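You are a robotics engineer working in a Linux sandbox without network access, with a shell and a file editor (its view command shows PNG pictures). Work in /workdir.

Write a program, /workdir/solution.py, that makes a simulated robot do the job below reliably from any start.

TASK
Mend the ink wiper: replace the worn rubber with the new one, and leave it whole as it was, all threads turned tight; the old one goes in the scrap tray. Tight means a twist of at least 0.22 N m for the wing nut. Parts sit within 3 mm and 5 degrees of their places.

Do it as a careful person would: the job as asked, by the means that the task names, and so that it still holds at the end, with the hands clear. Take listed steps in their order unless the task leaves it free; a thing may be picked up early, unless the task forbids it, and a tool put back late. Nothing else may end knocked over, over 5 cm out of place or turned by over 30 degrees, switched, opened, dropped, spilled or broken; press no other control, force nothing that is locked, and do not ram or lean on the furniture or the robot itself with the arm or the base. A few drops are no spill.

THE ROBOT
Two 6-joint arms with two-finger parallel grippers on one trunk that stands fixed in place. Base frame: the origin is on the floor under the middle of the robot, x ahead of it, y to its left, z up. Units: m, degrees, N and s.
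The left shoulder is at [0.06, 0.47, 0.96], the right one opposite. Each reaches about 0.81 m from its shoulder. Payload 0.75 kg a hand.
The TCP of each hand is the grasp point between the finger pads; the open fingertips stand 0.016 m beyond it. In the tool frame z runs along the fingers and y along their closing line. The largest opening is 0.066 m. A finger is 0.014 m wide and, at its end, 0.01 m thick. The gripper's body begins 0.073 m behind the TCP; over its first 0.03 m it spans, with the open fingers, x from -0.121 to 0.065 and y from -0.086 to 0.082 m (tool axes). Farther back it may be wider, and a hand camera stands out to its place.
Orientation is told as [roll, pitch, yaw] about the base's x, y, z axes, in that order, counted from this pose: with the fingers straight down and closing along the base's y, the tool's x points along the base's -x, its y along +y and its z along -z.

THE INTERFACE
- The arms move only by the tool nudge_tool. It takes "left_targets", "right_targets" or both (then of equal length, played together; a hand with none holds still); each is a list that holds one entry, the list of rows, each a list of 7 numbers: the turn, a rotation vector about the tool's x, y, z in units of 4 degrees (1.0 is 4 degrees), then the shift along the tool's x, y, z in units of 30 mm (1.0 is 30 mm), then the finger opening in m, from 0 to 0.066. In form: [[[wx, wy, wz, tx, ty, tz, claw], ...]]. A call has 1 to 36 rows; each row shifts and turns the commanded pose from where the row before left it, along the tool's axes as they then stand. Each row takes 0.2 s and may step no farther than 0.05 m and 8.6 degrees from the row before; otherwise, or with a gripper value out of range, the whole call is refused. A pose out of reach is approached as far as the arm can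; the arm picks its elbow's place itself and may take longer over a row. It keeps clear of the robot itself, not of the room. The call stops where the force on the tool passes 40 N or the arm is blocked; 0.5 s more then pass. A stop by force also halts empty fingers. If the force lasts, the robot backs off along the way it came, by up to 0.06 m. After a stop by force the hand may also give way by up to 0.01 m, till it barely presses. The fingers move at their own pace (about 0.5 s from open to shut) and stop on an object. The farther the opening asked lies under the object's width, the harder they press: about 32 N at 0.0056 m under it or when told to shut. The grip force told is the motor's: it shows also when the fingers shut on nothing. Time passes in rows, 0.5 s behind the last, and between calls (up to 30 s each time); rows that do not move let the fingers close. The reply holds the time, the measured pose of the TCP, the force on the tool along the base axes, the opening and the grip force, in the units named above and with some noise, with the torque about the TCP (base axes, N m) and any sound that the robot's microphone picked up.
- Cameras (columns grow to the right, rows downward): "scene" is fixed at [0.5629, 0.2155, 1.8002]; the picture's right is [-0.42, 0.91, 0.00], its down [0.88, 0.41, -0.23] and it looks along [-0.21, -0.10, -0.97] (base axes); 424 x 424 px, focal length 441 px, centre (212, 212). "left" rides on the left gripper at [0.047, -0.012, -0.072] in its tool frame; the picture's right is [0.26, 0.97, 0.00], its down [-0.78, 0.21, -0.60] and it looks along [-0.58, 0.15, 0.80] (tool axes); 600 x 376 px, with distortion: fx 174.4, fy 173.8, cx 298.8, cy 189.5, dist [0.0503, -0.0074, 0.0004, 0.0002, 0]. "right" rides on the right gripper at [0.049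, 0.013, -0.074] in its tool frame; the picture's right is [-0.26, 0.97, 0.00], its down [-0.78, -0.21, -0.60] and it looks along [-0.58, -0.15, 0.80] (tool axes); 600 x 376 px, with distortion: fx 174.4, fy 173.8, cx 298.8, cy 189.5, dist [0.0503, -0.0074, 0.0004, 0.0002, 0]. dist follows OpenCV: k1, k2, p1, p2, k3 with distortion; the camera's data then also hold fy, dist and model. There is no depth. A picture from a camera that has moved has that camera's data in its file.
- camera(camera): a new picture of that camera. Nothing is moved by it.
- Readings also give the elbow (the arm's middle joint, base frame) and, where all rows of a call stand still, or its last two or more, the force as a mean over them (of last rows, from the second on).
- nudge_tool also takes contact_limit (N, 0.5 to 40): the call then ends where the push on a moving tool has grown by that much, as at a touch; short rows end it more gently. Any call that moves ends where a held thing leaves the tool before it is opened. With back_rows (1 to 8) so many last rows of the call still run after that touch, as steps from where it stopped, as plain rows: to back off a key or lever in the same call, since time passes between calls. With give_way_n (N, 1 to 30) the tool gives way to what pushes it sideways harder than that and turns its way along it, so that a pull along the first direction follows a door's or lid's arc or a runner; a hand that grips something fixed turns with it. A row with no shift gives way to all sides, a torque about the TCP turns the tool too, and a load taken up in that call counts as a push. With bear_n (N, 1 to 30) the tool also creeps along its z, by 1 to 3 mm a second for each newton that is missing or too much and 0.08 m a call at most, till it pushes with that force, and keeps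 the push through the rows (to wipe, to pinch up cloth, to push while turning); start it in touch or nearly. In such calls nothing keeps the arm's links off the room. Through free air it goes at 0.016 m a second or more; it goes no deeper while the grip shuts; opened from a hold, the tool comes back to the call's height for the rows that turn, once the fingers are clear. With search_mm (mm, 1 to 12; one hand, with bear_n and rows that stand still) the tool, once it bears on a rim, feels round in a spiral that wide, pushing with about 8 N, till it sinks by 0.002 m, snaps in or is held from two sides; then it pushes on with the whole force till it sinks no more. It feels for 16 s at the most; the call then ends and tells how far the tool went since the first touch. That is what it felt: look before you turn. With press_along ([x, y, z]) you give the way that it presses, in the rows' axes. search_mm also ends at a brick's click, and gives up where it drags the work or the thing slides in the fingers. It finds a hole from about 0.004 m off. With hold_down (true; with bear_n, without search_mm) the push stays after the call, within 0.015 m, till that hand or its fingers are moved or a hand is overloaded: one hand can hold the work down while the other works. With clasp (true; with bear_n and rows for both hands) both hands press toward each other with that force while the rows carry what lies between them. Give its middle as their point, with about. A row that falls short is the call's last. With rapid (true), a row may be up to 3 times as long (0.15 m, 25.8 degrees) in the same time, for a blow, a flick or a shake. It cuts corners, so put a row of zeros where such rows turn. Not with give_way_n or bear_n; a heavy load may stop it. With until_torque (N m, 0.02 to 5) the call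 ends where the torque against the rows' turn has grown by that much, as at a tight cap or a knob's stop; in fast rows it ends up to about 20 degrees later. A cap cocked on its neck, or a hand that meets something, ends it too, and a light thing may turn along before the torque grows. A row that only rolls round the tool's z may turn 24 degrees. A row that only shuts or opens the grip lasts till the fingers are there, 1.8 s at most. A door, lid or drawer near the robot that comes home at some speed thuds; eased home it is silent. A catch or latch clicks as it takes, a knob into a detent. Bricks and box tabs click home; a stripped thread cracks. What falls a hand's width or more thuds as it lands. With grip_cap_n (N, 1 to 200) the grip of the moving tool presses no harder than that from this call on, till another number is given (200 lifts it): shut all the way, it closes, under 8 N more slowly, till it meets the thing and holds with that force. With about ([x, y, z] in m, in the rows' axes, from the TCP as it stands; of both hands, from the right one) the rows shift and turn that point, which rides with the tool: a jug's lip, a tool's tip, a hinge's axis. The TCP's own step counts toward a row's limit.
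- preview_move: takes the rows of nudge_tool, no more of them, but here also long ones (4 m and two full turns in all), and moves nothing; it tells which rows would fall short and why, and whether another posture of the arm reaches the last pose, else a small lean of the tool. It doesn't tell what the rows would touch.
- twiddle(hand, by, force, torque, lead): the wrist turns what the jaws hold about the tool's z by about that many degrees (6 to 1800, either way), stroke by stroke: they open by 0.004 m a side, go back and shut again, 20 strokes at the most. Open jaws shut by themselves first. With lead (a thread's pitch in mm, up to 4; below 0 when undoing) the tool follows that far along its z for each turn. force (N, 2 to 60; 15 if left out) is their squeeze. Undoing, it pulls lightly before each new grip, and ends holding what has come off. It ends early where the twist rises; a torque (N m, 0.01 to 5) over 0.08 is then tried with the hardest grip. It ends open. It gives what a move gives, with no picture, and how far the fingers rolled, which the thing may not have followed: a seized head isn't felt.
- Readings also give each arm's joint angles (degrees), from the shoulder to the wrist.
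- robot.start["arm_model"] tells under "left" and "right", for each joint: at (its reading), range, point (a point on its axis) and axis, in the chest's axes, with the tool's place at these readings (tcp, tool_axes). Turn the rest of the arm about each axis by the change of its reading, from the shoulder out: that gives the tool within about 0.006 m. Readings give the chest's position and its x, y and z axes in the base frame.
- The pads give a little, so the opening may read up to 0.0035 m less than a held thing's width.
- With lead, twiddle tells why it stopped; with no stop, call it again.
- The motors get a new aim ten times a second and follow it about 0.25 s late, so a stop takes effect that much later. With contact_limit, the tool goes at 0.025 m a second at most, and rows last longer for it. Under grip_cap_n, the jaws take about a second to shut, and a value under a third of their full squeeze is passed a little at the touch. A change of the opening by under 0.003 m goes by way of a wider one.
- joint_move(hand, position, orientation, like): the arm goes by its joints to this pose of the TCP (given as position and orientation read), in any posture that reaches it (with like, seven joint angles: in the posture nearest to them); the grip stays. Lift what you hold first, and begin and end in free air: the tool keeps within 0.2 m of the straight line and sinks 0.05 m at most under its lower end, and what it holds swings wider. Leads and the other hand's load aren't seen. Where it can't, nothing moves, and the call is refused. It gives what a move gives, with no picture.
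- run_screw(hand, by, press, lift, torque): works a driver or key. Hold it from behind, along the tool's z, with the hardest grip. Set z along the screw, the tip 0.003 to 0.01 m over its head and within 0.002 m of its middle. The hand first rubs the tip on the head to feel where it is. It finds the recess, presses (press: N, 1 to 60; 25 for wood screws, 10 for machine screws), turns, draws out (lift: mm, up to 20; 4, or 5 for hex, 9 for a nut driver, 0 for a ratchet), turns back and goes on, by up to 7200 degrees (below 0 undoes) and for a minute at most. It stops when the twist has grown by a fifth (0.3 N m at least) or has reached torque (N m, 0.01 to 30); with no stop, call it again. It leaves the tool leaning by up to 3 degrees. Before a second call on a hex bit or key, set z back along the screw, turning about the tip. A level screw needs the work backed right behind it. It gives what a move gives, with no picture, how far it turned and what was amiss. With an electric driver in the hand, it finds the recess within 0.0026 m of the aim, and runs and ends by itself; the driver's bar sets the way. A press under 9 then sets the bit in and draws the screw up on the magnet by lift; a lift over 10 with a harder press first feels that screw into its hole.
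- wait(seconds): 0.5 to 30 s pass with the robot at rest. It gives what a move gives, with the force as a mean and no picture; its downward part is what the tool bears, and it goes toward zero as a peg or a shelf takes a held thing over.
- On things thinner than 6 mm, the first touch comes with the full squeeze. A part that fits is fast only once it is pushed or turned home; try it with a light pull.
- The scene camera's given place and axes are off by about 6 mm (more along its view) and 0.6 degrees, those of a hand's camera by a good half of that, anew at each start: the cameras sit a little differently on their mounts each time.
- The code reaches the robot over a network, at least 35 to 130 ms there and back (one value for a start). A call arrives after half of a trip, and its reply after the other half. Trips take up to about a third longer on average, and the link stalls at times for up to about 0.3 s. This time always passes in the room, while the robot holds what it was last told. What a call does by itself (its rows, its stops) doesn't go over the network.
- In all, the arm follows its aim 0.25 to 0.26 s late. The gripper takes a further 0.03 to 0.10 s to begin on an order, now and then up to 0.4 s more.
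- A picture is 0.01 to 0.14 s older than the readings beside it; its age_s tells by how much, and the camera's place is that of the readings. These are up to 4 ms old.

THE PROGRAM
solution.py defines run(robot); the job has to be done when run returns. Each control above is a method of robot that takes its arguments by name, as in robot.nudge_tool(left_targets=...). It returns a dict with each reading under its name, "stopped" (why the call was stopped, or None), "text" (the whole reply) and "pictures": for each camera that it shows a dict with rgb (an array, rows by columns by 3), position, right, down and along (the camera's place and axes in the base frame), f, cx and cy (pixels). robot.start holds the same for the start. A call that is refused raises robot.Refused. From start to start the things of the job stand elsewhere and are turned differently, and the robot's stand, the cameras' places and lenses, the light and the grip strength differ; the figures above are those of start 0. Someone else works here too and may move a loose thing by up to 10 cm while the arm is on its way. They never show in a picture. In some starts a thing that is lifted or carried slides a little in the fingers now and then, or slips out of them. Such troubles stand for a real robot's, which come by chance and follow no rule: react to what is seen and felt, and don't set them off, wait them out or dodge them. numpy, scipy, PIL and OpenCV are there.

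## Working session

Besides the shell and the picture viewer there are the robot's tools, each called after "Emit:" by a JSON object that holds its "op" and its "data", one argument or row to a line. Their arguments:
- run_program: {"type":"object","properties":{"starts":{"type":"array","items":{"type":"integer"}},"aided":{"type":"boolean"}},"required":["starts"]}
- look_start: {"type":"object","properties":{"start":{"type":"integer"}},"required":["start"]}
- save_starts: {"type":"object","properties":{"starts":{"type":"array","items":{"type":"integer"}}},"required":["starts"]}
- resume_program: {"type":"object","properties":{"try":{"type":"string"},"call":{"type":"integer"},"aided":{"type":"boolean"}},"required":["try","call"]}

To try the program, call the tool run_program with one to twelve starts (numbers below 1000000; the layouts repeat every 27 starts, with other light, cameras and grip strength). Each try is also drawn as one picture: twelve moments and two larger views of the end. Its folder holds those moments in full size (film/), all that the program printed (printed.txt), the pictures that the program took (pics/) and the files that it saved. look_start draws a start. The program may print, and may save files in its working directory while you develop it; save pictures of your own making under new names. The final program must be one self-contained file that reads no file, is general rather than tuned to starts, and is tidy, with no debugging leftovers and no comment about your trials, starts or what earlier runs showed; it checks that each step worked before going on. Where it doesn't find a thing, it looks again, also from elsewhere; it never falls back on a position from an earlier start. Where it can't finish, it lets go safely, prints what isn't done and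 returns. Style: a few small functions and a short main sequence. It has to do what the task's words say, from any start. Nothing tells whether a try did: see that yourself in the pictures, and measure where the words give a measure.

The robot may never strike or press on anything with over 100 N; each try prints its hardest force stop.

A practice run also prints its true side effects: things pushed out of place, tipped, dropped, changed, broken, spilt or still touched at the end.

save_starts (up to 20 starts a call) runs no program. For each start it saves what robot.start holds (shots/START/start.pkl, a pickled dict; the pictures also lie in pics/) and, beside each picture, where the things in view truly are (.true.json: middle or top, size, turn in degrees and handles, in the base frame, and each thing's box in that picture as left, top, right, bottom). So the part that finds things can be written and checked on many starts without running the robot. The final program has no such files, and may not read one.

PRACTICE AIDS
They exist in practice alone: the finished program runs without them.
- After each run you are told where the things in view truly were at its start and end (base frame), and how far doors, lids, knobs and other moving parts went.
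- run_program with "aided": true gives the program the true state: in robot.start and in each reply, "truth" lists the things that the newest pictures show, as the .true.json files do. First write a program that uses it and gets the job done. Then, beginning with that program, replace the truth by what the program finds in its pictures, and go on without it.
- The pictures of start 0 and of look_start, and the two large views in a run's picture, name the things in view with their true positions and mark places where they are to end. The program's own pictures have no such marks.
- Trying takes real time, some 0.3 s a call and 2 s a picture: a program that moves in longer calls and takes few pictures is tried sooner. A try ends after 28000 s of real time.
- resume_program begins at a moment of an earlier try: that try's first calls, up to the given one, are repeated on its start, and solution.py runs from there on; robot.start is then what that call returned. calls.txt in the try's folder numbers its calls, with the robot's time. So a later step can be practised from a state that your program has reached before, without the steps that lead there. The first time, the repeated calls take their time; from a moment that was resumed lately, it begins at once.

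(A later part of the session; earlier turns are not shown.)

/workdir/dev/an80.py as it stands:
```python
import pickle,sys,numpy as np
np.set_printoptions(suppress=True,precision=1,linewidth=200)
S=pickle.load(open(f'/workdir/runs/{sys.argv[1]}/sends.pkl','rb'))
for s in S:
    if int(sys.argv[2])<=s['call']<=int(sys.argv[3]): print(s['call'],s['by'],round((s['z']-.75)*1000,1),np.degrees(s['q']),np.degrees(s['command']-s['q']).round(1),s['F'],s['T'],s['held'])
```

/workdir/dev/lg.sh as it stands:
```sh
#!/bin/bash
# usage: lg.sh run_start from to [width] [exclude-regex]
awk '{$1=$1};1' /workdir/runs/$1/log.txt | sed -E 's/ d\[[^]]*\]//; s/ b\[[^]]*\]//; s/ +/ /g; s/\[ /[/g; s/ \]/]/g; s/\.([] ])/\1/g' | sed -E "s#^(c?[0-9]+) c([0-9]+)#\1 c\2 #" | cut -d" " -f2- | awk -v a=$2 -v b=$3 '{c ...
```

View /workdir/runs/036_start319/film.png

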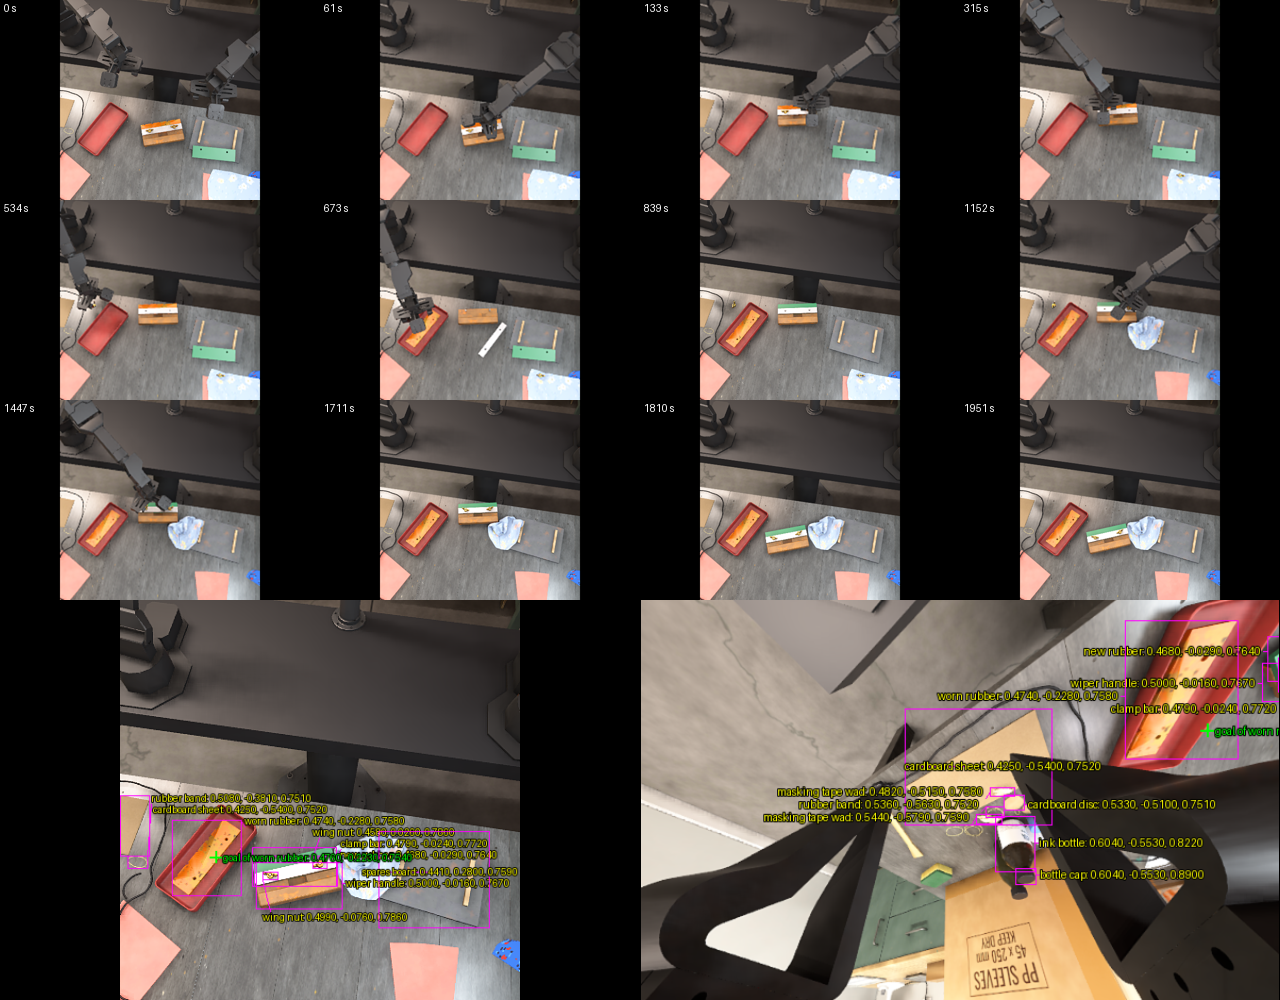

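```bash
cd /workdir/dev; grep -n "=====\|TROUBLE\|wiper_leg" /workdir/runs/036_start275/log.txt | sed -E 's/ +/ /g' | cut -c1-120| head -50
```

```text
1: 0 c0 ===== true_up wiper
12: 38 c26 ===== put_by wing nut0
76: 259 c212 ===== put_by wing nut1
78: 262 c215 wiper_leg left g1.1 [-40.7 -6.7 0. 0. 0. 8. ]
81: 267 c217 wiper_leg left g0.8 [-40.7 -6.6 0. 0. 0. 8. ]
160: 536 c462 ===== put_by clamp bar
181: 602 c520 ===== remove worn rubber
223: 692 c571 TROUBLE the fingers met something over the new rubber
390:1098 c851 ===== fit new rubber
423:1202 c935 ===== fit clamp bar
459:1325 c1045 ===== fasten wing nut0
567:1655 c1344 ===== fasten wing nut1
604:1735 c1410 wiper_leg left g0.8 [-74.6 -23.2 0. 0. 0. -32. ]
607:1738 c1412 wiper_leg left g1.4 [-27.4 -86.3 0. 0. 0. -24. ]
619:1780 c1458 TROUBLE the left arm was stopped: stopped in row 3 (left hand): the force on the tool passed its limit at
624:1791 c1471 TROUBLE the left arm was stopped: stopped in row 3 (left hand): the force on the tool passed its limit at
629:1799 c1479 TROUBLE the left arm was stopped: stopped in row 4 (left hand): the force on the tool passed its limit at
634:1809 c1490 TROUBLE the left arm was stopped: stopped in row 4 (left hand): the force on the tool passed its limit at
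639:1819 c1502 TROUBLE the left arm was stopped: stopped in row 5 (left hand): the force on the tool passed its limit at
647:1857 c1543 wiper_leg left g0.8 [ -3.3 -53.8 0. 0. 0. -24. ]
650:1862 c1545 wiper_leg left g0.8 [-14.6 -37.3 0. 0. 0. -16. ]
689:1983 c1662 TROUBLE the wing nut met something on its way down
707:2035 c1707 TROUBLE the wing nut met something on its way down
807:2399 c2013 ===== throw_out worn rubber
834:2492 c2088 ===== put_back wiper
836:2497 c2091 wiper_leg left g0.0 [ 9.5 10.4 0. 0. 0. 0. ]
843:2514 c2102 wiper_leg left g1.1 [-99.8 11.5 0. 0. 0. -8. ]
846:2520 c2104 wiper_leg left g1.1 [-99.8 11.8 0. 0. 0. -8. ]
852:2547 c2133 TROUBLE something holds the left hand back
855:2553 c2140 TROUBLE the left arm was stopped: stopped in row 1 (left hand): the force on the tool passed its limit at
857:2559 c2148 TROUBLE something holds the left hand back
860:2560 c2149 TROUBLE the left arm was stopped: stopped in row 1 (left hand): the arm was blocked; the commanded pose i
863:2567 c2158 TROUBLE the left arm was stopped: stopped in row 1 (left hand): the force on the tool passed its limit at
867:2587 c2181 TROUBLE something holds the left hand back
869:2594 c2190 TROUBLE something holds the left hand back
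872:2598 c2194 TROUBLE the left arm was stopped: stopped in row 1 (left hand): the force on the tool passed its limit at
874:2604 c2201 TROUBLE something holds the left hand back
877:2604 c2202 TROUBLE the left arm was stopped: stopped in row 1 (left hand): the force on the tool passed its limit at
880:2609 c2208 TROUBLE the left arm was stopped: stopped in row 1 (left hand): the force on the tool passed its limit at
882:2618 c2218 TROUBLE something holds the left hand back
887:2620 c2222 TROUBLE the left arm was stopped: stopped in row 2 (left hand): the force on the tool passed its limit at
890:2633 c2237 TROUBLE something holds the left hand back
```

View /workdir/runs/036_start275/film.png

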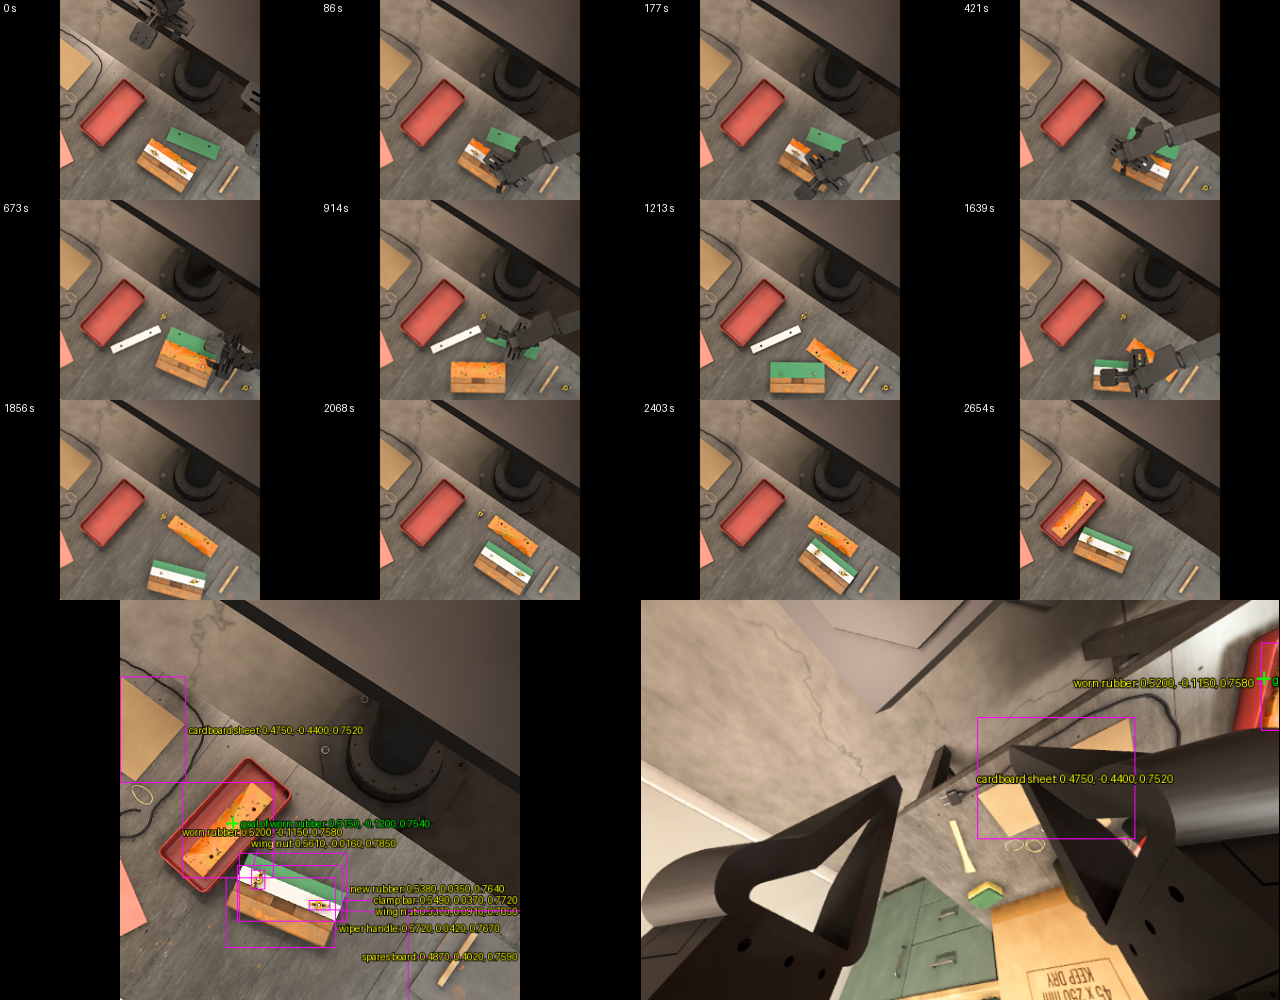

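```bash
cd /workdir/dev; python an80.py 036_start275 1443 1545 | grep -v "^.* 26[0-9]\.[0-9] " | cut -c1-140 | head -70; ./lg.sh 036_start275 1440 1545 130 | head -40
```

```text
1443 press 30.9 [-17.   59.8  49.3  25.4  52.3 -63. ] [-0.  -1.5 -0.   0.  -0.2  0. ] [3.1, -1.1, -0.9] [0.04, 0.12, -0.03] 
1444 grip 30.9 [-17.   59.8  49.5  25.4  52.2 -62.9] [ 0.  -1.4 -0.2  0.  -0.1 -0. ] [1.8, -0.2, -0.2] [0.1, 0.07, -0.01] 
1445 steer 31.3 [-16.9  59.7  49.4  25.2  52.7 -63. ] [-0.  -2.9 -0.1  0.1 -0.3  0.4] [13.0, -3.4, -4.3] [0.23, 0.25, -0.01] wiper
1446 steer 31.7 [-17.   59.4  49.9  25.1  52.2 -62.8] [-0.1 -3.  -0.6  0.2 -0.1  0.6] [10.5, -3.5, -7.2] [0.01, 0.03, -0.06] wiper
1447 steer 32.6 [-17.1  59.4  49.9  24.8  51.9 -62.6] [-0.2 -3.2 -0.6  0.4 -0.3  0.3] [10.2, -2.5, -7.7] [0.04, 0.03, -0.04] wiper
1448 steer 32.9 [-17.1  59.4  49.8  24.9  51.8 -62.8] [-0.2 -3.5 -0.6  0.2  0.2  0.7] [13.9, -3.8, -8.6] [0.0, -0.08, 0.01] wiper
1449 steer 33.1 [-17.2  59.3  49.8  24.7  52.  -62.5] [-0.2 -3.7 -0.7  0.3  0.3  0.3] [10.8, -3.1, -9.4] [-0.04, -0.23, 0.06] wiper
1450 steer 34.2 [-17.2  59.2  49.7  24.2  52.6 -62.4] [-0.2 -3.9 -0.6  0.6 -0.3  0.4] [3.7, -1.0, -9.8] [-0.04, -0.25, 0.08] wiper
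1451 steer 35.4 [-17.2  59.1  49.7  24.4  52.6 -62.4] [-0.2 -4.1 -0.7  0.3 -0.6  0.8] [10.0, -4.0, -10.9] [0.09, -0.06, -0.03] wiper
1452 steer 36.1 [-17.3  59.2  49.5  24.4  52.2 -62.4] [-0.2 -4.5 -0.6  0.3  0.   0.7] [20.2, -6.3, -11.8] [0.02, 0.04, -0.06] wiper
1453 steer 36.2 [-17.2  59.1  49.6  24.3  52.8 -62.3] [ 0.1 -4.7 -0.8  0.3  0.   0.7] [10.6, -3.5, -11.9] [-0.03, -0.27, 0.07] wiper
1454 steer 38.7 [-17.1  59.   49.2  24.2  53.5 -62.1] [ 0.  -4.9 -0.5  0.3 -0.7  0.5] [9.4, -2.2, -12.6] [-0.06, -0.27, 0.05] wiper
1455 steer 40.5 [-17.1  59.   49.   23.9  53.  -61.6] [-0.2 -5.1 -0.4  0.5 -0.3  0.3] [22.3, -7.3, -12.7] [0.03, 0.05, -0.04] wiper
1457 go 42.6 [-17.3  58.8  48.4  23.4  56.8 -59.5] [ 0.  -7.3 -1.6  0.4  0.8  0.6] [29.0, -8.9, -19.6] [-0.06, -0.26, 0.08] wiper
1459 steer 38.0 [-17.2  58.8  49.   23.6  57.3 -61. ] [-0.3 -2.2  0.5  0.1 -0.3 -0.2] [3.0, -0.6, -9.4] [0.01, -0.31, 0.04] wiper
1460 steer 42.8 [-17.2  58.6  48.5  23.5  58.4 -60.7] [-0.4 -3.9  0.7  0.1 -0.3 -0.1] [15.3, -3.7, -13.1] [0.0, -0.22, 0.04] wiper
1461 steer 42.8 [-17.2  58.6  48.4  23.3  58.7 -60.2] [-0.4 -4.3  0.4  0.2  0.3 -0.1] [24.7, -8.2, -14.8] [-0.04, -0.26, 0.09] wiper
1462 steer 47.9 [-17.2  58.4  47.6  23.   59.7 -60.1] [-0.4 -4.5  0.7  0.4 -0.4 -0.4] [14.9, -5.6, -13.8] [-0.04, -0.3, 0.08] wiper
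1463 steer 48.6 [-17.2  58.4  47.5  23.3  60.4 -60. ] [-0.4 -4.8  0.2  0.  -0.2  0.3] [18.4, -5.4, -14.6] [0.07, -0.32, 0.03] wiper
1464 steer 52.8 [-17.2  58.4  46.9  23.3  60.9 -59.8] [-0.3 -5.1  0.4 -0.1 -0.4  0.2] [20.0, -5.4, -15.5] [-0.03, -0.27, 0.07] wiper
1465 steer 56.2 [-17.2  58.3  46.3  23.   61.8 -59.3] [-0.3 -5.4  0.5  0.  -0.4 -0. ] [22.1, -7.7, -16.9] [-0.06, -0.25, 0.07] wiper
1466 steer 56.9 [-17.2  58.4  46.   23.   62.2 -59.2] [-0.2 -5.6  0.4  0.1 -0.1  0.1] [26.0, -8.7, -17.4] [-0.03, -0.25, 0.08] wiper
1467 steer 61.9 [-17.2  58.1  45.4  22.8  62.7 -58.7] [-0.2 -5.5  0.6  0.2 -0.3 -0.2] [23.4, -6.7, -16.9] [-0.05, -0.27, 0.07] wiper
1468 go 66.8 [-17.2  58.1  44.6  23.6  64.9 -57.4] [-0.1 -5.4 -0.5  0.1  0.4  0. ] [24.8, -7.9, -16.1] [0.03, -0.29, 0.05] wiper
1469 press 270.9 [-16.8 -31.  126.4   4.1  85.9  -4.7] [ 0.2 -0.  -0.3 -0.3 -0.1 -0.8] [-0.9, 1.3, 0.2] [-0.09, -0.06, 0.0] 
1470 grip 270.8 [-16.8 -31.  126.4   4.1  85.9  -4.8] [ 0.2 -0.  -0.3 -0.3 -0.1 -0.7] [-0.5, 0.8, 0.2] [-0.04, -0.06, 0.03] 
1472 steer 61.7 [-17.2  57.9  46.   23.7  63.5 -58.4] [ 0.  -1.8  0.1  0.3 -0.3 -0.1] [0.5, -1.1, -8.0] [-0.03, -0.28, 0.07] wiper
1473 steer 67.0 [-17.2  57.6  45.6  23.5  64.1 -57.8] [-0.1 -3.4  0.2  0.4 -0.4 -0.3] [13.4, -3.9, -12.1] [0.02, -0.16, -0.01] wiper
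1474 steer 72.8 [-17.2  57.6  44.5  23.4  64.9 -57.8] [-0.1 -3.9  0.9  0.3 -0.6 -0.3] [14.1, -3.7, -11.6] [0.06, -0.27, 0.04] wiper
1475 steer 83.1 [-17.2  57.5  42.8  23.4  66.8 -56.8] [ 0.1 -4.   1.5  0.3 -1.  -0.3] [18.9, -6.0, -10.9] [0.0, -0.05, 0.01] wiper
1476 go 87.5 [-17.2  57.2  42.7  24.4  67.1 -56.6] [ 0.  -3.6  0.1  0.5 -0.1  0. ] [14.6, -3.8, -12.3] [0.06, -0.3, 0.05] wiper
1477 press 270.8 [-17.1 -31.1 126.5   4.5  85.9  -3.8] [ 0.3 -0.3 -0.5 -0.4 -0.  -0.9] [1.7, 0.6, 0.1] [-0.02, 0.01, -0.03] 
1478 grip 270.9 [-17.1 -31.1 126.4   4.5  85.9  -3.8] [ 0.3 -0.3 -0.4 -0.4 -0.  -0.9] [1.3, -0.5, 0.3] [-0.03, 0.02, 0.02] 
1480 steer 55.6 [-17.3  57.5  48.3  25.2  61.4 -59.2] [-0.  -2.1  0.6  0.8 -0.5 -0.7] [-1.3, 1.1, -7.8] [0.01, -0.24, 0.06] wiper
1481 steer 64.2 [-17.4  57.4  47.   25.2  62.6 -58.8] [-0.3 -3.8  1.2  0.7 -1.  -0.6] [22.9, -6.3, -11.2] [0.0, 0.0, -0.04] wiper
1482 steer 63.8 [-17.4  57.4  46.8  25.1  63.8 -58.1] [-0.2 -4.2  0.5  0.7 -0.3 -0.2] [16.1, -5.0, -13.3] [0.02, -0.27, 0.05] wiper
1483 steer 70.4 [-17.4  57.2  46.1  25.   64.2 -57.9] [-0.2 -4.3  0.6  0.6 -0.8 -0.6] [14.4, -3.7, -12.2] [-0.02, -0.14, 0.04] wiper
1484 steer 74.8 [-17.4  57.   45.5  24.9  65.2 -57.8] [-0.1 -4.4  0.4  0.6 -0.3 -0. ] [16.1, -4.5, -13.1] [0.02, -0.27, 0.07] wiper
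1485 steer 76.5 [-17.2  56.9  45.3  24.9  65.6 -57.4] [-0.  -4.5  0.1  0.5 -0.1 -0.1] [19.3, -5.5, -13.4] [-0.02, -0.27, 0.06] wiper
1486 steer 81.9 [-17.2  56.8  44.5  24.7  66.3 -57.2] [-0.2 -4.5  0.8  0.7 -0.6 -0.5] [14.9, -4.5, -11.1] [-0.1, -0.27, 0.05] wiper
1487 go 88.0 [-17.2  56.9  43.5  25.7  67.2 -56.8] [-0.1 -4.   0.8  0.6 -0.5 -0. ] [15.5, -4.3, -10.3] [0.07, -0.23, 0.01] wiper
1488 press 270.9 [-17.1 -31.1 126.5   4.4  85.9  -3.6] [-0.  -0.2 -0.5  0.   0.  -0.3] [2.3, -1.1, 0.7] [-0.03, -0.03, -0.01] 
1489 grip 270.8 [-17.1 -31.1 126.5   4.5  85.9  -3.6] [-0.  -0.3 -0.5  0.  -0.  -0.3] [1.7, -0.6, -0.1] [-0.03, -0.03, 0.03] 
1491 steer 44.5 [-17.6  57.   51.4  25.8  58.9 -59.9] [-0.1 -2.5  0.3  0.3 -0.5 -0.4] [4.0, -1.9, -9.0] [0.05, -0.31, 0.06] wiper
1492 steer 51.1 [-17.6  56.8  50.7  25.8  59.  -60.2] [-0.4 -3.9  0.7  0.1 -0.9 -0.3] [8.9, -2.5, -10.1] [-0.02, -0.15, 0.08] wiper
1493 steer 54.5 [-17.6  56.7  50.2  25.6  60.4 -59.5] [-0.3 -4.1  0.6  0.2 -0.5  0. ] [8.5, -2.6, -12.0] [0.02, -0.28, 0.04] wiper
1494 steer 58.8 [-17.6  56.6  49.5  25.6  61.3 -59. ] [-0.3 -4.4  0.7  0.1 -0.6 -0.1] [10.8, -3.5, -12.2] [-0.03, -0.27, 0.06] wiper
1495 steer 60.9 [-17.6  56.5  49.2  25.4  62.2 -58.5] [-0.2 -4.7  0.3  0.2 -0.5 -0.3] [14.6, -4.8, -14.1] [-0.03, -0.27, 0.11] wiper
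1496 steer 65.7 [-17.6  56.4  48.4  25.3  62.7 -58.3] [-0.3 -4.9  0.7  0.2 -0.8 -0.6] [22.9, -7.2, -13.1] [0.11, -0.09, -0.04] wiper
1497 steer 69.0 [-17.6  56.4  47.8  25.3  64.1 -57.8] [-0.3 -5.2  0.5  0.1 -0.7 -0.2] [18.2, -6.2, -14.7] [-0.01, -0.23, 0.02] wiper
1498 steer 72.7 [-17.6  56.2  47.4  25.   64.2 -57.7] [-0.2 -5.2  0.5  0.3 -0.9 -0.4] [17.4, -5.3, -15.2] [-0.06, -0.26, 0.06] wiper
1499 go 81.0 [-17.4  56.1  46.2  25.8  66.3 -56.6] [-0.3 -4.5  0.5  0.5 -0.7 -0.2] [14.8, -5.3, -13.1] [0.05, -0.27, 0.06] wiper
1500 press 270.8 [-17.1 -31.2 126.5   4.4  85.9  -3.5] [-0.  -0.2 -0.5  0.   0.1 -0.1] [0.1, 1.0, 0.1] [-0.04, 0.04, -0.05] 
1501 grip 270.8 [-17.1 -31.2 126.5   4.4  85.9  -3.5] [-0.  -0.2 -0.5  0.   0.1 -0.1] [0.9, 0.2, 0.1] [-0.01, 0.01, 0.0] 
1503 steer 44.5 [-17.7  56.4  52.8  26.5  59.  -59.7] [-0.1 -2.7  1.5  0.4 -1.3 -0.6] [9.1, -2.0, -7.7] [-0.01, 0.0, -0.06] wiper
1504 steer 57.1 [-17.7  55.   53.1  26.4  59.8 -59.1] [-0.2 -2.7  0.8  0.4 -0.2 -0.2] [4.4, -1.1, -8.2] [0.13, -0.3, 0.03] wiper
1505 steer 71.7 [-17.7  53.8  52.6  26.4  60.8 -58.5] [-0.2 -2.6  0.6  0.3 -0.5 -0.5] [2.2, 0.2, -8.9] [0.04, -0.28, 0.09] wiper
1506 go 95.0 [-17.7  52.1  51.8  27.1  62.6 -57.3] [-0.1 -2.6  0.3  0.4 -0.3 -0.2] [3.1, -1.6, -8.5] [0.08, -0.3, 0.02] wiper
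1507 press 270.8 [-17.1 -31.2 126.5   4.4  85.9  -3.5] [ 0.  -0.3 -0.5  0.  -0.  -0. ] [0.8, 0.8, 0.1] [0.0, -0.02, 0.03] 
1508 grip 270.8 [-17.1 -31.2 126.5   4.4  85.9  -3.5] [ 0.  -0.3 -0.5  0.  -0.  -0. ] [-0.4, -0.7, -0.5] [-0.02, 0.0, -0.02] 
1509 go 51.5 [-18.9  50.8  63.3  27.3  47.1 -63.3] [-0.2 -2.6  1.2  0.4 -0.8 -0.7] [12.4, -4.9, -8.5] [0.0, 0.02, -0.01] wiper
1510 steer 50.0 [-18.5  50.8  63.6  28.2  48.2 -64.2] [-0.1 -1.2  1.   0.4 -0.3 -0.2] [4.3, -2.5, -4.6] [0.08, -0.25, 0.04] wiper
1511 steer 50.4 [-18.4  50.8  63.7  29.3  47.9 -65.1] [-0.2 -0.9  0.9  0.3 -0.6 -0.1] [5.0, -1.3, -3.1] [0.12, 0.0, -0.07] wiper
1512 steer 49.5 [-18.2  50.8  64.1  29.7  47.5 -65.3] [ 0.  -0.6  0.6  0.7 -0.3 -0.6] [4.0, -1.1, -2.7] [0.11, -0.01, -0.07] wiper
1513 steer 50.2 [-18.2  50.8  64.1  30.5  47.5 -65.5] [-0.1 -0.3  0.6  0.8 -0.5 -1. ] [-3.7, 0.4, -2.7] [0.11, -0.21, 0.01] wiper
1514 steer 50.7 [-17.8  50.9  64.1  32.   47.9 -67.2] [-0.2 -0.1  0.7  0.2 -0.4  0.1] [-2.9, 1.0, -2.2] [0.1, -0.28, 0.03] wiper
1515 steer 47.2 [-17.6  51.3  64.1  32.8  48.1 -67.6] [-0.  -0.2  0.7  0.4 -0.5 -0.4] [-4.7, 2.2, -1.5] [0.11, -0.29, 0.05] wiper
1516 steer 45.9 [-17.5  51.6  64.   33.5  47.8 -68.5] [ 0.1 -0.2  0.8  0.7 -0.5 -0.4] [2.0, -0.8, -0.9] [0.11, -0.02, -0.13] wiper
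1517 steer 43.4 [-17.2  52.   64.   34.9  48.2 -69.2] [-0.1 -0.3  0.8  0.3 -0.3 -0.1] [-2.7, 0.5, -1.6] [0.08, -0.28, 0.05] wiper
1518 steer 39.6 [-17.   52.3  64.1  35.3  48.2 -69.7] [ 0.  -0.3  0.7  0.9 -0.7 -0.6] [-5.1, 2.1, -2.1] [0.12, -0.22, 0.04] wiper
c1440  creep 31.4>30.3 of 29.7 [-2 -1 -0.1] tilt1.3
c1444  closed w29.5 [-0 45.9 30.9]
c1455  creep 30.9>40.5 of 40.9 [-1.9 -0.9 -0.1] tilt0.9
c1456  regard [-2.6 0 -0.4 0.4 -0.6 -0.3] s0.78 n96 k4 rel [-2.6 2.6 8.9 1.1 -0 -0.2] true
c1456  lay left
c1458  STOP stopped in row 3 (left hand): the force on the tool passed its limit at 40 N (the readings are from after the
c1458  TROUBLE the left arm was stopped: stopped in row 3 (left hand): the force on the tool passed its limit at 40 N (the reading
c1458  free_hands
c1467  creep 34.1>61.9 of 58.1 [-1.6 -0.2 -0.2] tilt1.3
c1470  lay left
c1471  STOP stopped in row 3 (left hand): the force on the tool passed its limit at 40 N (the readings are from after the
c1471  TROUBLE the left arm was stopped: stopped in row 3 (left hand): the force on the tool passed its limit at 40 N (the reading
c1471  free_hands
c1475  creep 59.3>83.1 of 83.3 [-2 1.9 -0] tilt0.3
c1478  lay left
c1479  STOP stopped in row 4 (left hand): the force on the tool passed its limit at 40 N (the readings are from after the
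c1479  TROUBLE the left arm was stopped: stopped in row 4 (left hand): the force on the tool passed its limit at 40 N (the reading
c1479  free_hands
c1486  creep 53.2>81.9 of 77.2 [-1.7 -0.9 -0.1] tilt1.1
c1489  lay left
c1490  STOP stopped in row 4 (left hand): the force on the tool passed its limit at 40 N (the readings are from after the
c1490  TROUBLE the left arm was stopped: stopped in row 4 (left hand): the force on the tool passed its limit at 40 N (the reading
c1490  free_hands
c1498  creep 46.5>72.7 of 70.5 [-0.7 -0.4 -0] tilt1.7
c1501  lay left
c1502  STOP stopped in row 5 (left hand): the force on the tool passed its limit at 40 N (the readings are from after the
c1502  TROUBLE the left arm was stopped: stopped in row 5 (left hand): the force on the tool passed its limit at 40 N (the reading
c1502  free_hands
c1505  creep 41.4>71.7 of 65.4 [-1.6 0.9 -0.3] tilt0.3
c1508  lay left
c1530  creep 51.5>29.6 of 16.7 TOUCH [-0.8 1.1 -0.7] tilt14.7
c1530  release lead 0.74 T 0.04 F [-8.6, 2.4, 3.9] w 0.0295
c1538  creep 29.9>45.7 of 45.9 [0.3 -0.6 -0.2] tilt1.1
c1539  survey
c1543  wiper_leg left g0.8 [-3.3 -53.8 0 0 0 -24]
c1543  examine wiper
c1545  locate wiper [7.6 -15.5 -5.2 -1.8 -0.5 -4] s0.96 n407 k2
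c1545  wiper_leg left g0.8 [-14.6 -37.3 0 0 0 -16]
c1545  take left wiper g0.8
```

```bash
cd /workdir/dev; grep -n "TROUBLE" /workdir/runs/036_start304/log.txt | sed -E 's/ +/ /g' | cut -c1-80| head -3; c=$(grep "TROUBLE" /workdir/runs/036_start304/log.txt | head -1 | sed -E 's/^ *[0-9]+ c([0-9]+).*/\1/'); ./lg.sh 036_start304 $((c-12)) $((c+150)) 175 | head -75
```

```text
378:1150 c1035 TROUBLE the wing nut is not where it was
396:1204 c1083 TROUBLE the wing nut met something on its way down
402:1217 c1097 TROUBLE the wing nut met something on its way down
c1025  creep 50.7>66.6 of 66.7 [0.5 -0.8 0.1] tilt0.4
c1026  ===== fasten wing nut1
c1026  survey
c1029  examine wing nut1
c1031  locate wing nut1 [0.7 -2.9 0 0 0 0] s0.81 n217 k1 [552 193 750 92.3] wing[435 147 785]y89.0t0 wing[553 200 759]y93.0t0
c1031  relate -> False [-105.3 120.5 0 -0 -0 -177.5] true [-55.6 0.8 35 180]t0 [-110.7 117.8 9 -176]t0
c1031  leg left g0.0 [430.9 33.2 782.2 71.5] True
c1031  take left wing nut1 g0.0
c1033  locate wing nut1 [0.6 0 0 0 0 1.1] s0.80 n327 k1 [552 193.5 750 93.4] wing[435 147 785]y89.0t0 wing[553 200 759]y93.0t0
c1035  locate wing nut1 [0 0 0 0 0 0] s0.00 n0 k5 [552 193.5 750 93.4] wing[435 147 785]y89.0t0 wing[615 170 759]y94.0t0
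c1035  TROUBLE the wing nut is not where it was
c1035  free_hands
c1043  creep 44.6>68.3 of 68.6 [1.1 -0.3 -0.1] tilt0.6
c1046  survey
c1050  examine wing nut1
c1052  locate wing nut1 [-36 -60.8 0 0 0 0] s0.89 n177 k6 [614.8 161.3 750 93.4] wing[435 147 785]y89.0t0 wing[615 170 759]y94.0t0
c1052  relate -> False [-73.8 183.4 0 -0 -0 -176.3] true [-55.6 0.8 35 180]t0 [-81.7 180.3 9 -175]t0
c1052  leg left g1.1 [459.8 225 750 0] False
c1052  take left wing nut1 g1.1
c1054  locate wing nut1 [6.4 2.5 0 0 0 0] s0.75 n590 k1 [611.9 167.5 750 93.4] wing[435 147 785]y89.0t0 wing[615 170 759]y94.0t0
c1056  locate wing nut1 [1.5 1.8 0 0 0 -1.1] s0.76 n718 k1 [610.1 168.9 750 92.3] wing[435 147 785]y89.0t0 wing[615 170 759]y94.0t0
c1066  creep 41.4>21.3 of 21.2 [-0.2 -0.7 0] tilt0.5
c1071  closed w32.2 [-0.2 3.1 21.6]
c1076  creep 21.6>34.4 of 31.6 [-1.1 1 0.2] tilt0.7
c1077  regard [-2 1.8 0 0 0 14.6] s0.73 n827 k1 rel [-78 178.2 13.3 1.1 -0.1 -163] true [-55.6 0.8 35 180]t0 [-79.8 182.4 23 -176]t6
c1077  leg left g1.1 [519.8 360 758 0] False
c1077  lay left
c1083  creep 42.0>39.9 of 15.2 TOUCH [-1.1 -0.7 0] tilt0.4
c1083  TROUBLE the wing nut met something on its way down
c1083  free_hands
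c1090  creep 39.9>64.0 of 63.9 [0 -1 -0.1] tilt1.0
c1093  leg left g1.1 [459.8 225 750 0] False
c1093  lay left
c1097  creep 34.4>31.3 of 7.2 TOUCH [-0.1 0.1 0] tilt0.2
c1097  TROUBLE the wing nut met something on its way down
c1097  free_hands
c1105  creep 31.3>56.9 of 55.3 [-0.9 -0.3 0] tilt1.1
c1108  survey
c1109  leg left g1.1 [579.8 375 758 0] False
c1109  lay left
c1114  creep 42.7>40.2 of 15.2 TOUCH [-0.8 -1.9 -0.2] tilt0.2
c1114  TROUBLE the wing nut met something on its way down
c1114  free_hands
c1122  creep 40.2>63.9 of 64.2 [-0.1 -0.4 -0] tilt0.9
c1125  leg left g1.1 [474.8 225 750 0] False
c1125  lay left
c1129  creep 36.0>31.6 of 7.2 TOUCH [0.9 -0.5 0.1] tilt0.3
c1129  TROUBLE the wing nut met something on its way down
c1129  free_hands
c1136  creep 31.6>57.2 of 55.6 [-0.6 0.5 -0.1] tilt1.1
c1139  survey
c1140  leg left g1.1 [489.8 375 758 0] False
c1140  lay left
c1144  creep 42.9>40.0 of 15.2 TOUCH [-0.1 -1.1 -0.2] tilt0.2
c1144  TROUBLE the wing nut met something on its way down
c1144  free_hands
c1151  creep 40.0>64.2 of 64.0 [-1 -0.7 -0.2] tilt0.6
c1154  leg left g1.1 [564.8 210 750 0] False
c1154  lay left
c1158  creep 35.9>31.8 of 7.2 TOUCH [-0.2 -0.1 -0.1] tilt0.2
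c1158  TROUBLE the wing nut met something on its way down
c1158  free_hands
c1166  creep 31.8>56.0 of 55.8 [0.2 -1.1 0] tilt1.4
c1169  survey
c1170  leg left g1.1 [564.8 390 758 0] False
c1170  lay left
c1175  creep 45.6>40.0 of 15.2 TOUCH [1.1 0.6 0.3] tilt0.0
c1175  TROUBLE the wing nut met something on its way down
c1175  free_hands
c1182  creep 40.0>66.3 of 64.0 [-0.8 -0.4 0.1] tilt0.4
c1185  leg left g1.1 [504.8 375 758 0] False
c1185  lay left
```

```bash
cd /workdir/dev; ./lg.sh 036_start304 1186 1330 175 "free_hands|survey" | head -60
```

```text
c1189  creep 42.9>39.9 of 15.2 TOUCH [-0.4 -0.3 -0.2] tilt0.5
c1189  TROUBLE the wing nut met something on its way down
c1196  creep 39.9>64.5 of 63.9 [-0.1 -1.2 -0.2] tilt0.7
c1200  leg left g1.1 [489.8 225 750 0] False
c1200  lay left
c1204  creep 35.2>31.6 of 7.2 TOUCH [0.4 -1.5 0.1] tilt0.2
c1204  TROUBLE the wing nut met something on its way down
c1211  creep 31.6>56.2 of 55.6 [-1.1 -0.6 -0.1] tilt1.0
c1214  leg left g1.1 [549.8 180 750 90] False
c1214  lay left
c1222  creep 37.4>22.3 of 7.2 TOUCH [-0.2 -0.8 -0.2] tilt0.3
c1222  release lead 0.04 T 0.08 F [-5.9, 4.2, 8.8] w 0.0322
c1229  creep 21.7>38.7 of 37.7 [-1 0.6 0.1] tilt0.6
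c1234  examine wing nut1
c1236  locate wing nut1 [-9.8 -5.2 0 0 0 -15.1] s0.81 n217 k1 [554.9 170.2 750 74.9] wing[435 147 785]y89.0t0 wing[557 178 759]y76.0t0
c1236  relate -> False [-82.5 123.5 0 0 0 165.1] true [-55.6 0.8 35 180]t0 [-88.7 122.2 9 167]t0
c1236  leg left g0.0 [430.9 33.2 782.2 71.5] True
c1236  take left wing nut1 g0.0
c1238  locate wing nut1 [1 -0.3 0 0 0 0.6] s0.81 n323 k1 [555.5 171.1 750 75.4] wing[435 147 785]y89.0t0 wing[557 178 759]y76.0t0
c1240  locate wing nut1 [0.1 0.6 0 0 0 0] s0.75 n484 k1 [554.9 171.4 750 75.4] wing[435 147 785]y89.0t0 wing[557 178 759]y76.0t0
c1252  creep 45.4>22.6 of 22.0 [-0.6 0.5 -0.1] tilt0.2
c1259  creep 20.2>23.4 of 22.0 [-0.5 0.8 0.6] tilt0.3
c1265  creep 24.9>17.7 of 22.0 [1.9 -0.2 0.1] tilt1.0
c1271  closed w32.6 [0.8 0.7 18.7]
c1276  creep 18.7>28.9 of 28.7 [-0.3 0 0.1] tilt0.1
c1277  regard [1.1 0.2 0 -0 -0 -1.1] s0.79 n759 k1 rel [-85 123.8 9.9 0.1 -0.2 164.4] true [-55.6 0.8 35 180]t0 [-89.7 122.2 20 167]t2
c1277  leg left g0.0 [430.9 33.2 782.2 161.5] True
c1277  start_nut left
c1280  locate wiper [-1.9 2.8 1.1 -0.8 0.5 -1.4] s0.89 n313 k2
c1280  regard [-0.2 0.4 0 -0 -0 -0.6] s0.87 n838 k1 rel [58 -1.4 69.6 1.5 0.1 -80.6] true [-55.6 0.8 35 180]t0 [57.4 1.7 81 -78]t3
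c1282  locate wiper [-0.1 -0.8 0.3 -0 0 0.1] s0.77 n256 k2
c1282  regard [-0 -0 0 -0 0 0] s0.87 n838 k1 rel [56.1 0.5 52.4 0.3 0 -81.3] true [-55.6 0.8 35 180]t0 [56.4 3.7 63 -79]t4
c1285  locate wiper [0 -0.2 0.3 -0 0 0] s0.76 n244 k2
c1285  regard [0 0 0 0 0 -0] s0.87 n841 k1 rel [54.9 -0.2 44.8 -0 0.1 -81] true [-55.6 0.8 35 180]t0 [54.4 2.7 56 -79]t4
c1292  creep 63.7>50.2 of 45.0 TOUCH [0.3 -0.1 0] tilt0.2
c1293  locate wiper [0.7 0.2 0.1 0 -0 0.2] s0.74 n224 k2
c1293  regard [-0.2 1.4 -0 0 -0 -0] s0.85 n856 k1 rel [55.6 -0.3 32.9 0.1 0 -81.3] true [-55 0.8 35 179]t0 [55 -0.3 42 -80]t5
c1293  perch -> True hold [-0.1 -1.4 17.2 -125.3 -128.9 -1.4]
c1295  wind -> False roll -160 z 31.1 w32.6 T0.03 F[-2.1, 1.8, 4.1]
c1303  creep 46.5>54.8 of 53.5 [0.3 -0.2 0.2] tilt0.4
c1304  locate wiper [-1 1.2 6.5 5.1 -2.6 -1.4] s0.79 n205 k2
c1307  creep 54.8>46.9 of 46.5 [1.2 0.2 0.1] tilt0.4
c1307  comes_off -> False [54.2 -1.6 39.7 -0.6 0.5 -29.5] true [-54.9 0.8 35 180]t0 [55.3 0.6 41 -24]t0
c1307  release lead -0.05 T -0.04 F [-0.5, 0.9, 2.9] w 0.0326
c1314  creep 46.9>64.6 of 62.9 [0.3 -0.2 0.1] tilt0.6
c1315  examine wing nut1
c1317  locate wiper [-2.9 -2.6 -0.1 1.3 0.2 -2.9] s0.98 n357 k2
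c1317  run_down wing nut1
c1317  approach wing nut1 -1
c1317  examine wing nut1
c1319  locate wiper [0 -0.4 0.1 -0.2 0.2 0.2] s0.97 n343 k2
c1321  locate wiper [-1.8 2.3 0.5 0.1 -0 -0.7] s0.92 n345 k2
c1321  size_up -> [31.1 -25.8] fit z 30.8 s0.76 true [-54.9 0.8 35 179]t0 [54.3 0.6 41 -25]t0
c1321  poise left wing nut1 -1 0
c1323  locate wiper [0.1 -0.3 -0.3 0.4 -0.1 0.2] s0.97 n362 k2
c1323  size_up -> [31.1 -26.4] fit z 31.3 s0.82 true [-54.9 0.8 35 179]t0 [54.3 0.6 41 -25]t0
c1329  locate wiper [0.1 -0 -0.2 -0 0 0] s0.95 n347 k2
c1329  size_up -> [31.1 -26.4] fit z 31.3 s0.81 true [-54.9 0.8 35 179]t0 [54.3 0.6 41 -25]t0
```

```bash
cd /workdir/dev; ./lg.sh 036_start275 1625 1760 165 "free_hands|survey" | head -50
```

```text
c1625  closed w32.2 [-0.6 -0 21.2]
c1629  creep 21.2>30.8 of 31.2 [0 0.1 0.1] tilt0.2
c1630  regard [-2 2.7 0 -0 0 4.6] s0.65 n684 k1 rel [141.2 -121.6 10.7 0.1 0.2 89.7] true [-55.3 0.6 35 -164]t0 [145.4 -106 20 86]t6
c1630  leg left g0.0 [542.3 128.3 782.3 168.5] True
c1630  start_nut left
c1633  locate wiper [3.7 -9.8 -5.6 -0.9 -0.4 -2.2] s0.78 n316 k2
c1633  regard [-0.2 0.5 0 0 -0 -0.6] s0.60 n631 k1 rel [52.8 12.1 76.9 1.1 1 -64] true [-55.3 0.6 35 -164]t0 [51.2 8 80 -69]t11
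c1635  locate wiper [-0.6 0.3 -0.3 -0 -0.1 0.3] s0.81 n267 k2
c1635  regard [0.1 0 0 -0 0 0.6] s0.62 n650 k1 rel [55.4 0.7 52.5 0.2 0.2 -64.8] true [-55.3 0.6 35 -164]t0 [52.7 -2 56 -71]t10
c1638  locate wiper [-0.1 0.2 0.3 -0.1 -0.1 -0] s0.78 n254 k2
c1638  regard [0.2 -0 0 -0 0 0] s0.63 n659 k1 rel [56.5 0.2 46.5 0.6 -0.1 -65.2] true [-55.3 0.6 35 -164]t0 [53.7 -2.1 50 -71]t10
c1648  creep 67.6>60.0 of 46.1 TOUCH [-0.8 0.4 -0.1] tilt0.9
c1648  perch -> False hold [1.3 -3 20.1 -132.2 -122 0.9]
c1654  creep 60.0>72.1 of 68.0 [-1.9 1 -0.1] tilt0.4
c1654  leg left g0.0 [461.9 390 758 0] False
c1654  lay left
c1662  creep 41.2>35.4 of 16.0 TOUCH [-1.2 0.5 -0.1] tilt0.7
c1662  TROUBLE the wing nut met something on its way down
c1669  creep 35.4>60.9 of 59.4 [-0.8 -1.3 -0.3] tilt0.2
c1673  leg left g0.0 [533.1 125.4 782.3 166.6] True
c1673  start_nut left
c1676  locate wiper [0.5 -0.6 -0.5 -0.5 -0.2 0] s0.87 n337 k2
c1676  regard [-0.2 -0.4 0 0 0 -0] s0.64 n668 k1 rel [54.5 1.5 70.5 0.8 0.4 -63.6] true [-55.3 0.6 35 -164]t0 [51.8 -1 74 -69]t9
c1678  locate wiper [-0.1 0.4 0.3 -0 -0.1 0] s0.79 n255 k2
c1678  regard [0.1 -0 0 0 -0 0] s0.63 n656 k1 rel [56.7 0.8 51.2 0.5 -0.1 -63.5] true [-55.3 0.6 35 -164]t0 [54.8 -1.2 55 -69]t8
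c1684  locate wiper [0.2 -0.1 -0.1 -0 0 0] s0.76 n240 k2
c1684  regard [0.1 0.1 0 0 0 -0.6] s0.63 n663 k1 rel [56.5 1.1 46 0.4 -0.1 -64.1] true [-55.3 0.6 35 -164]t0 [53.8 -1.1 50 -69]t8
c1695  creep 65.4>58.7 of 46.1 TOUCH [-1.2 0.9 0.1] tilt0.6
c1695  perch -> False hold [1.3 -2.7 20.1 -131.5 -122.7 0.9]
c1700  creep 58.7>67.7 of 66.7 [0.1 1.5 0.1] tilt0.3
c1700  leg left g0.0 [476.9 390 758 45] False
c1700  lay left
c1707  creep 42.9>35.0 of 16.0 TOUCH [-0.2 -0.1 0.1] tilt0.6
c1707  TROUBLE the wing nut met something on its way down
c1714  creep 35.0>59.0 of 59.0 [0.6 0.7 0.1] tilt0.2
c1717  leg left g0.0 [431.9 15 750 0] False
c1717  lay left
c1724  creep 36.0>24.8 of 8.0 TOUCH [0.1 -0.4 0] tilt0.3
c1724  release lead -0.21 T -0.02 F [-2.3, 3.0, 7.9] w 0.0325
c1732  creep 25.1>45.5 of 41.1 [-0.6 0.9 0.1] tilt0.1
c1737  examine wing nut1
c1739  locate wing nut1 [-1.9 -2.5 0 0 0 -4.6] s0.79 n202 k1 [430 12.5 750 -4.6] wing[517 239 785]y109.0t0 wing[424 17 759]y-6.0t0
c1739  relate -> False [161 -110.5 0 0 0 81.8] true [-54.9 -0.3 35 -163]t0 [163.7 -101 9 82]t0
c1739  leg left g0.0 [533.7 125.3 782.3 76.7] True
c1739  take left wing nut1 g0.0
c1741  locate wing nut1 [0.3 -0 0 0 0 0.6] s0.81 n331 k1 [430.3 12.5 750 -4] wing[517 239 785]y109.0t0 wing[424 17 759]y-6.0t0
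c1743  locate wing nut1 [1 0.4 0 0 0 -0.6] s0.76 n496 k1 [431.4 12.8 750 -4.6] wing[517 239 785]y109.0t0 wing[424 17 759]y-6.0t0
c1754  creep 48.5>22.6 of 22.0 [0.5 -0.4 0.1] tilt0.2
```

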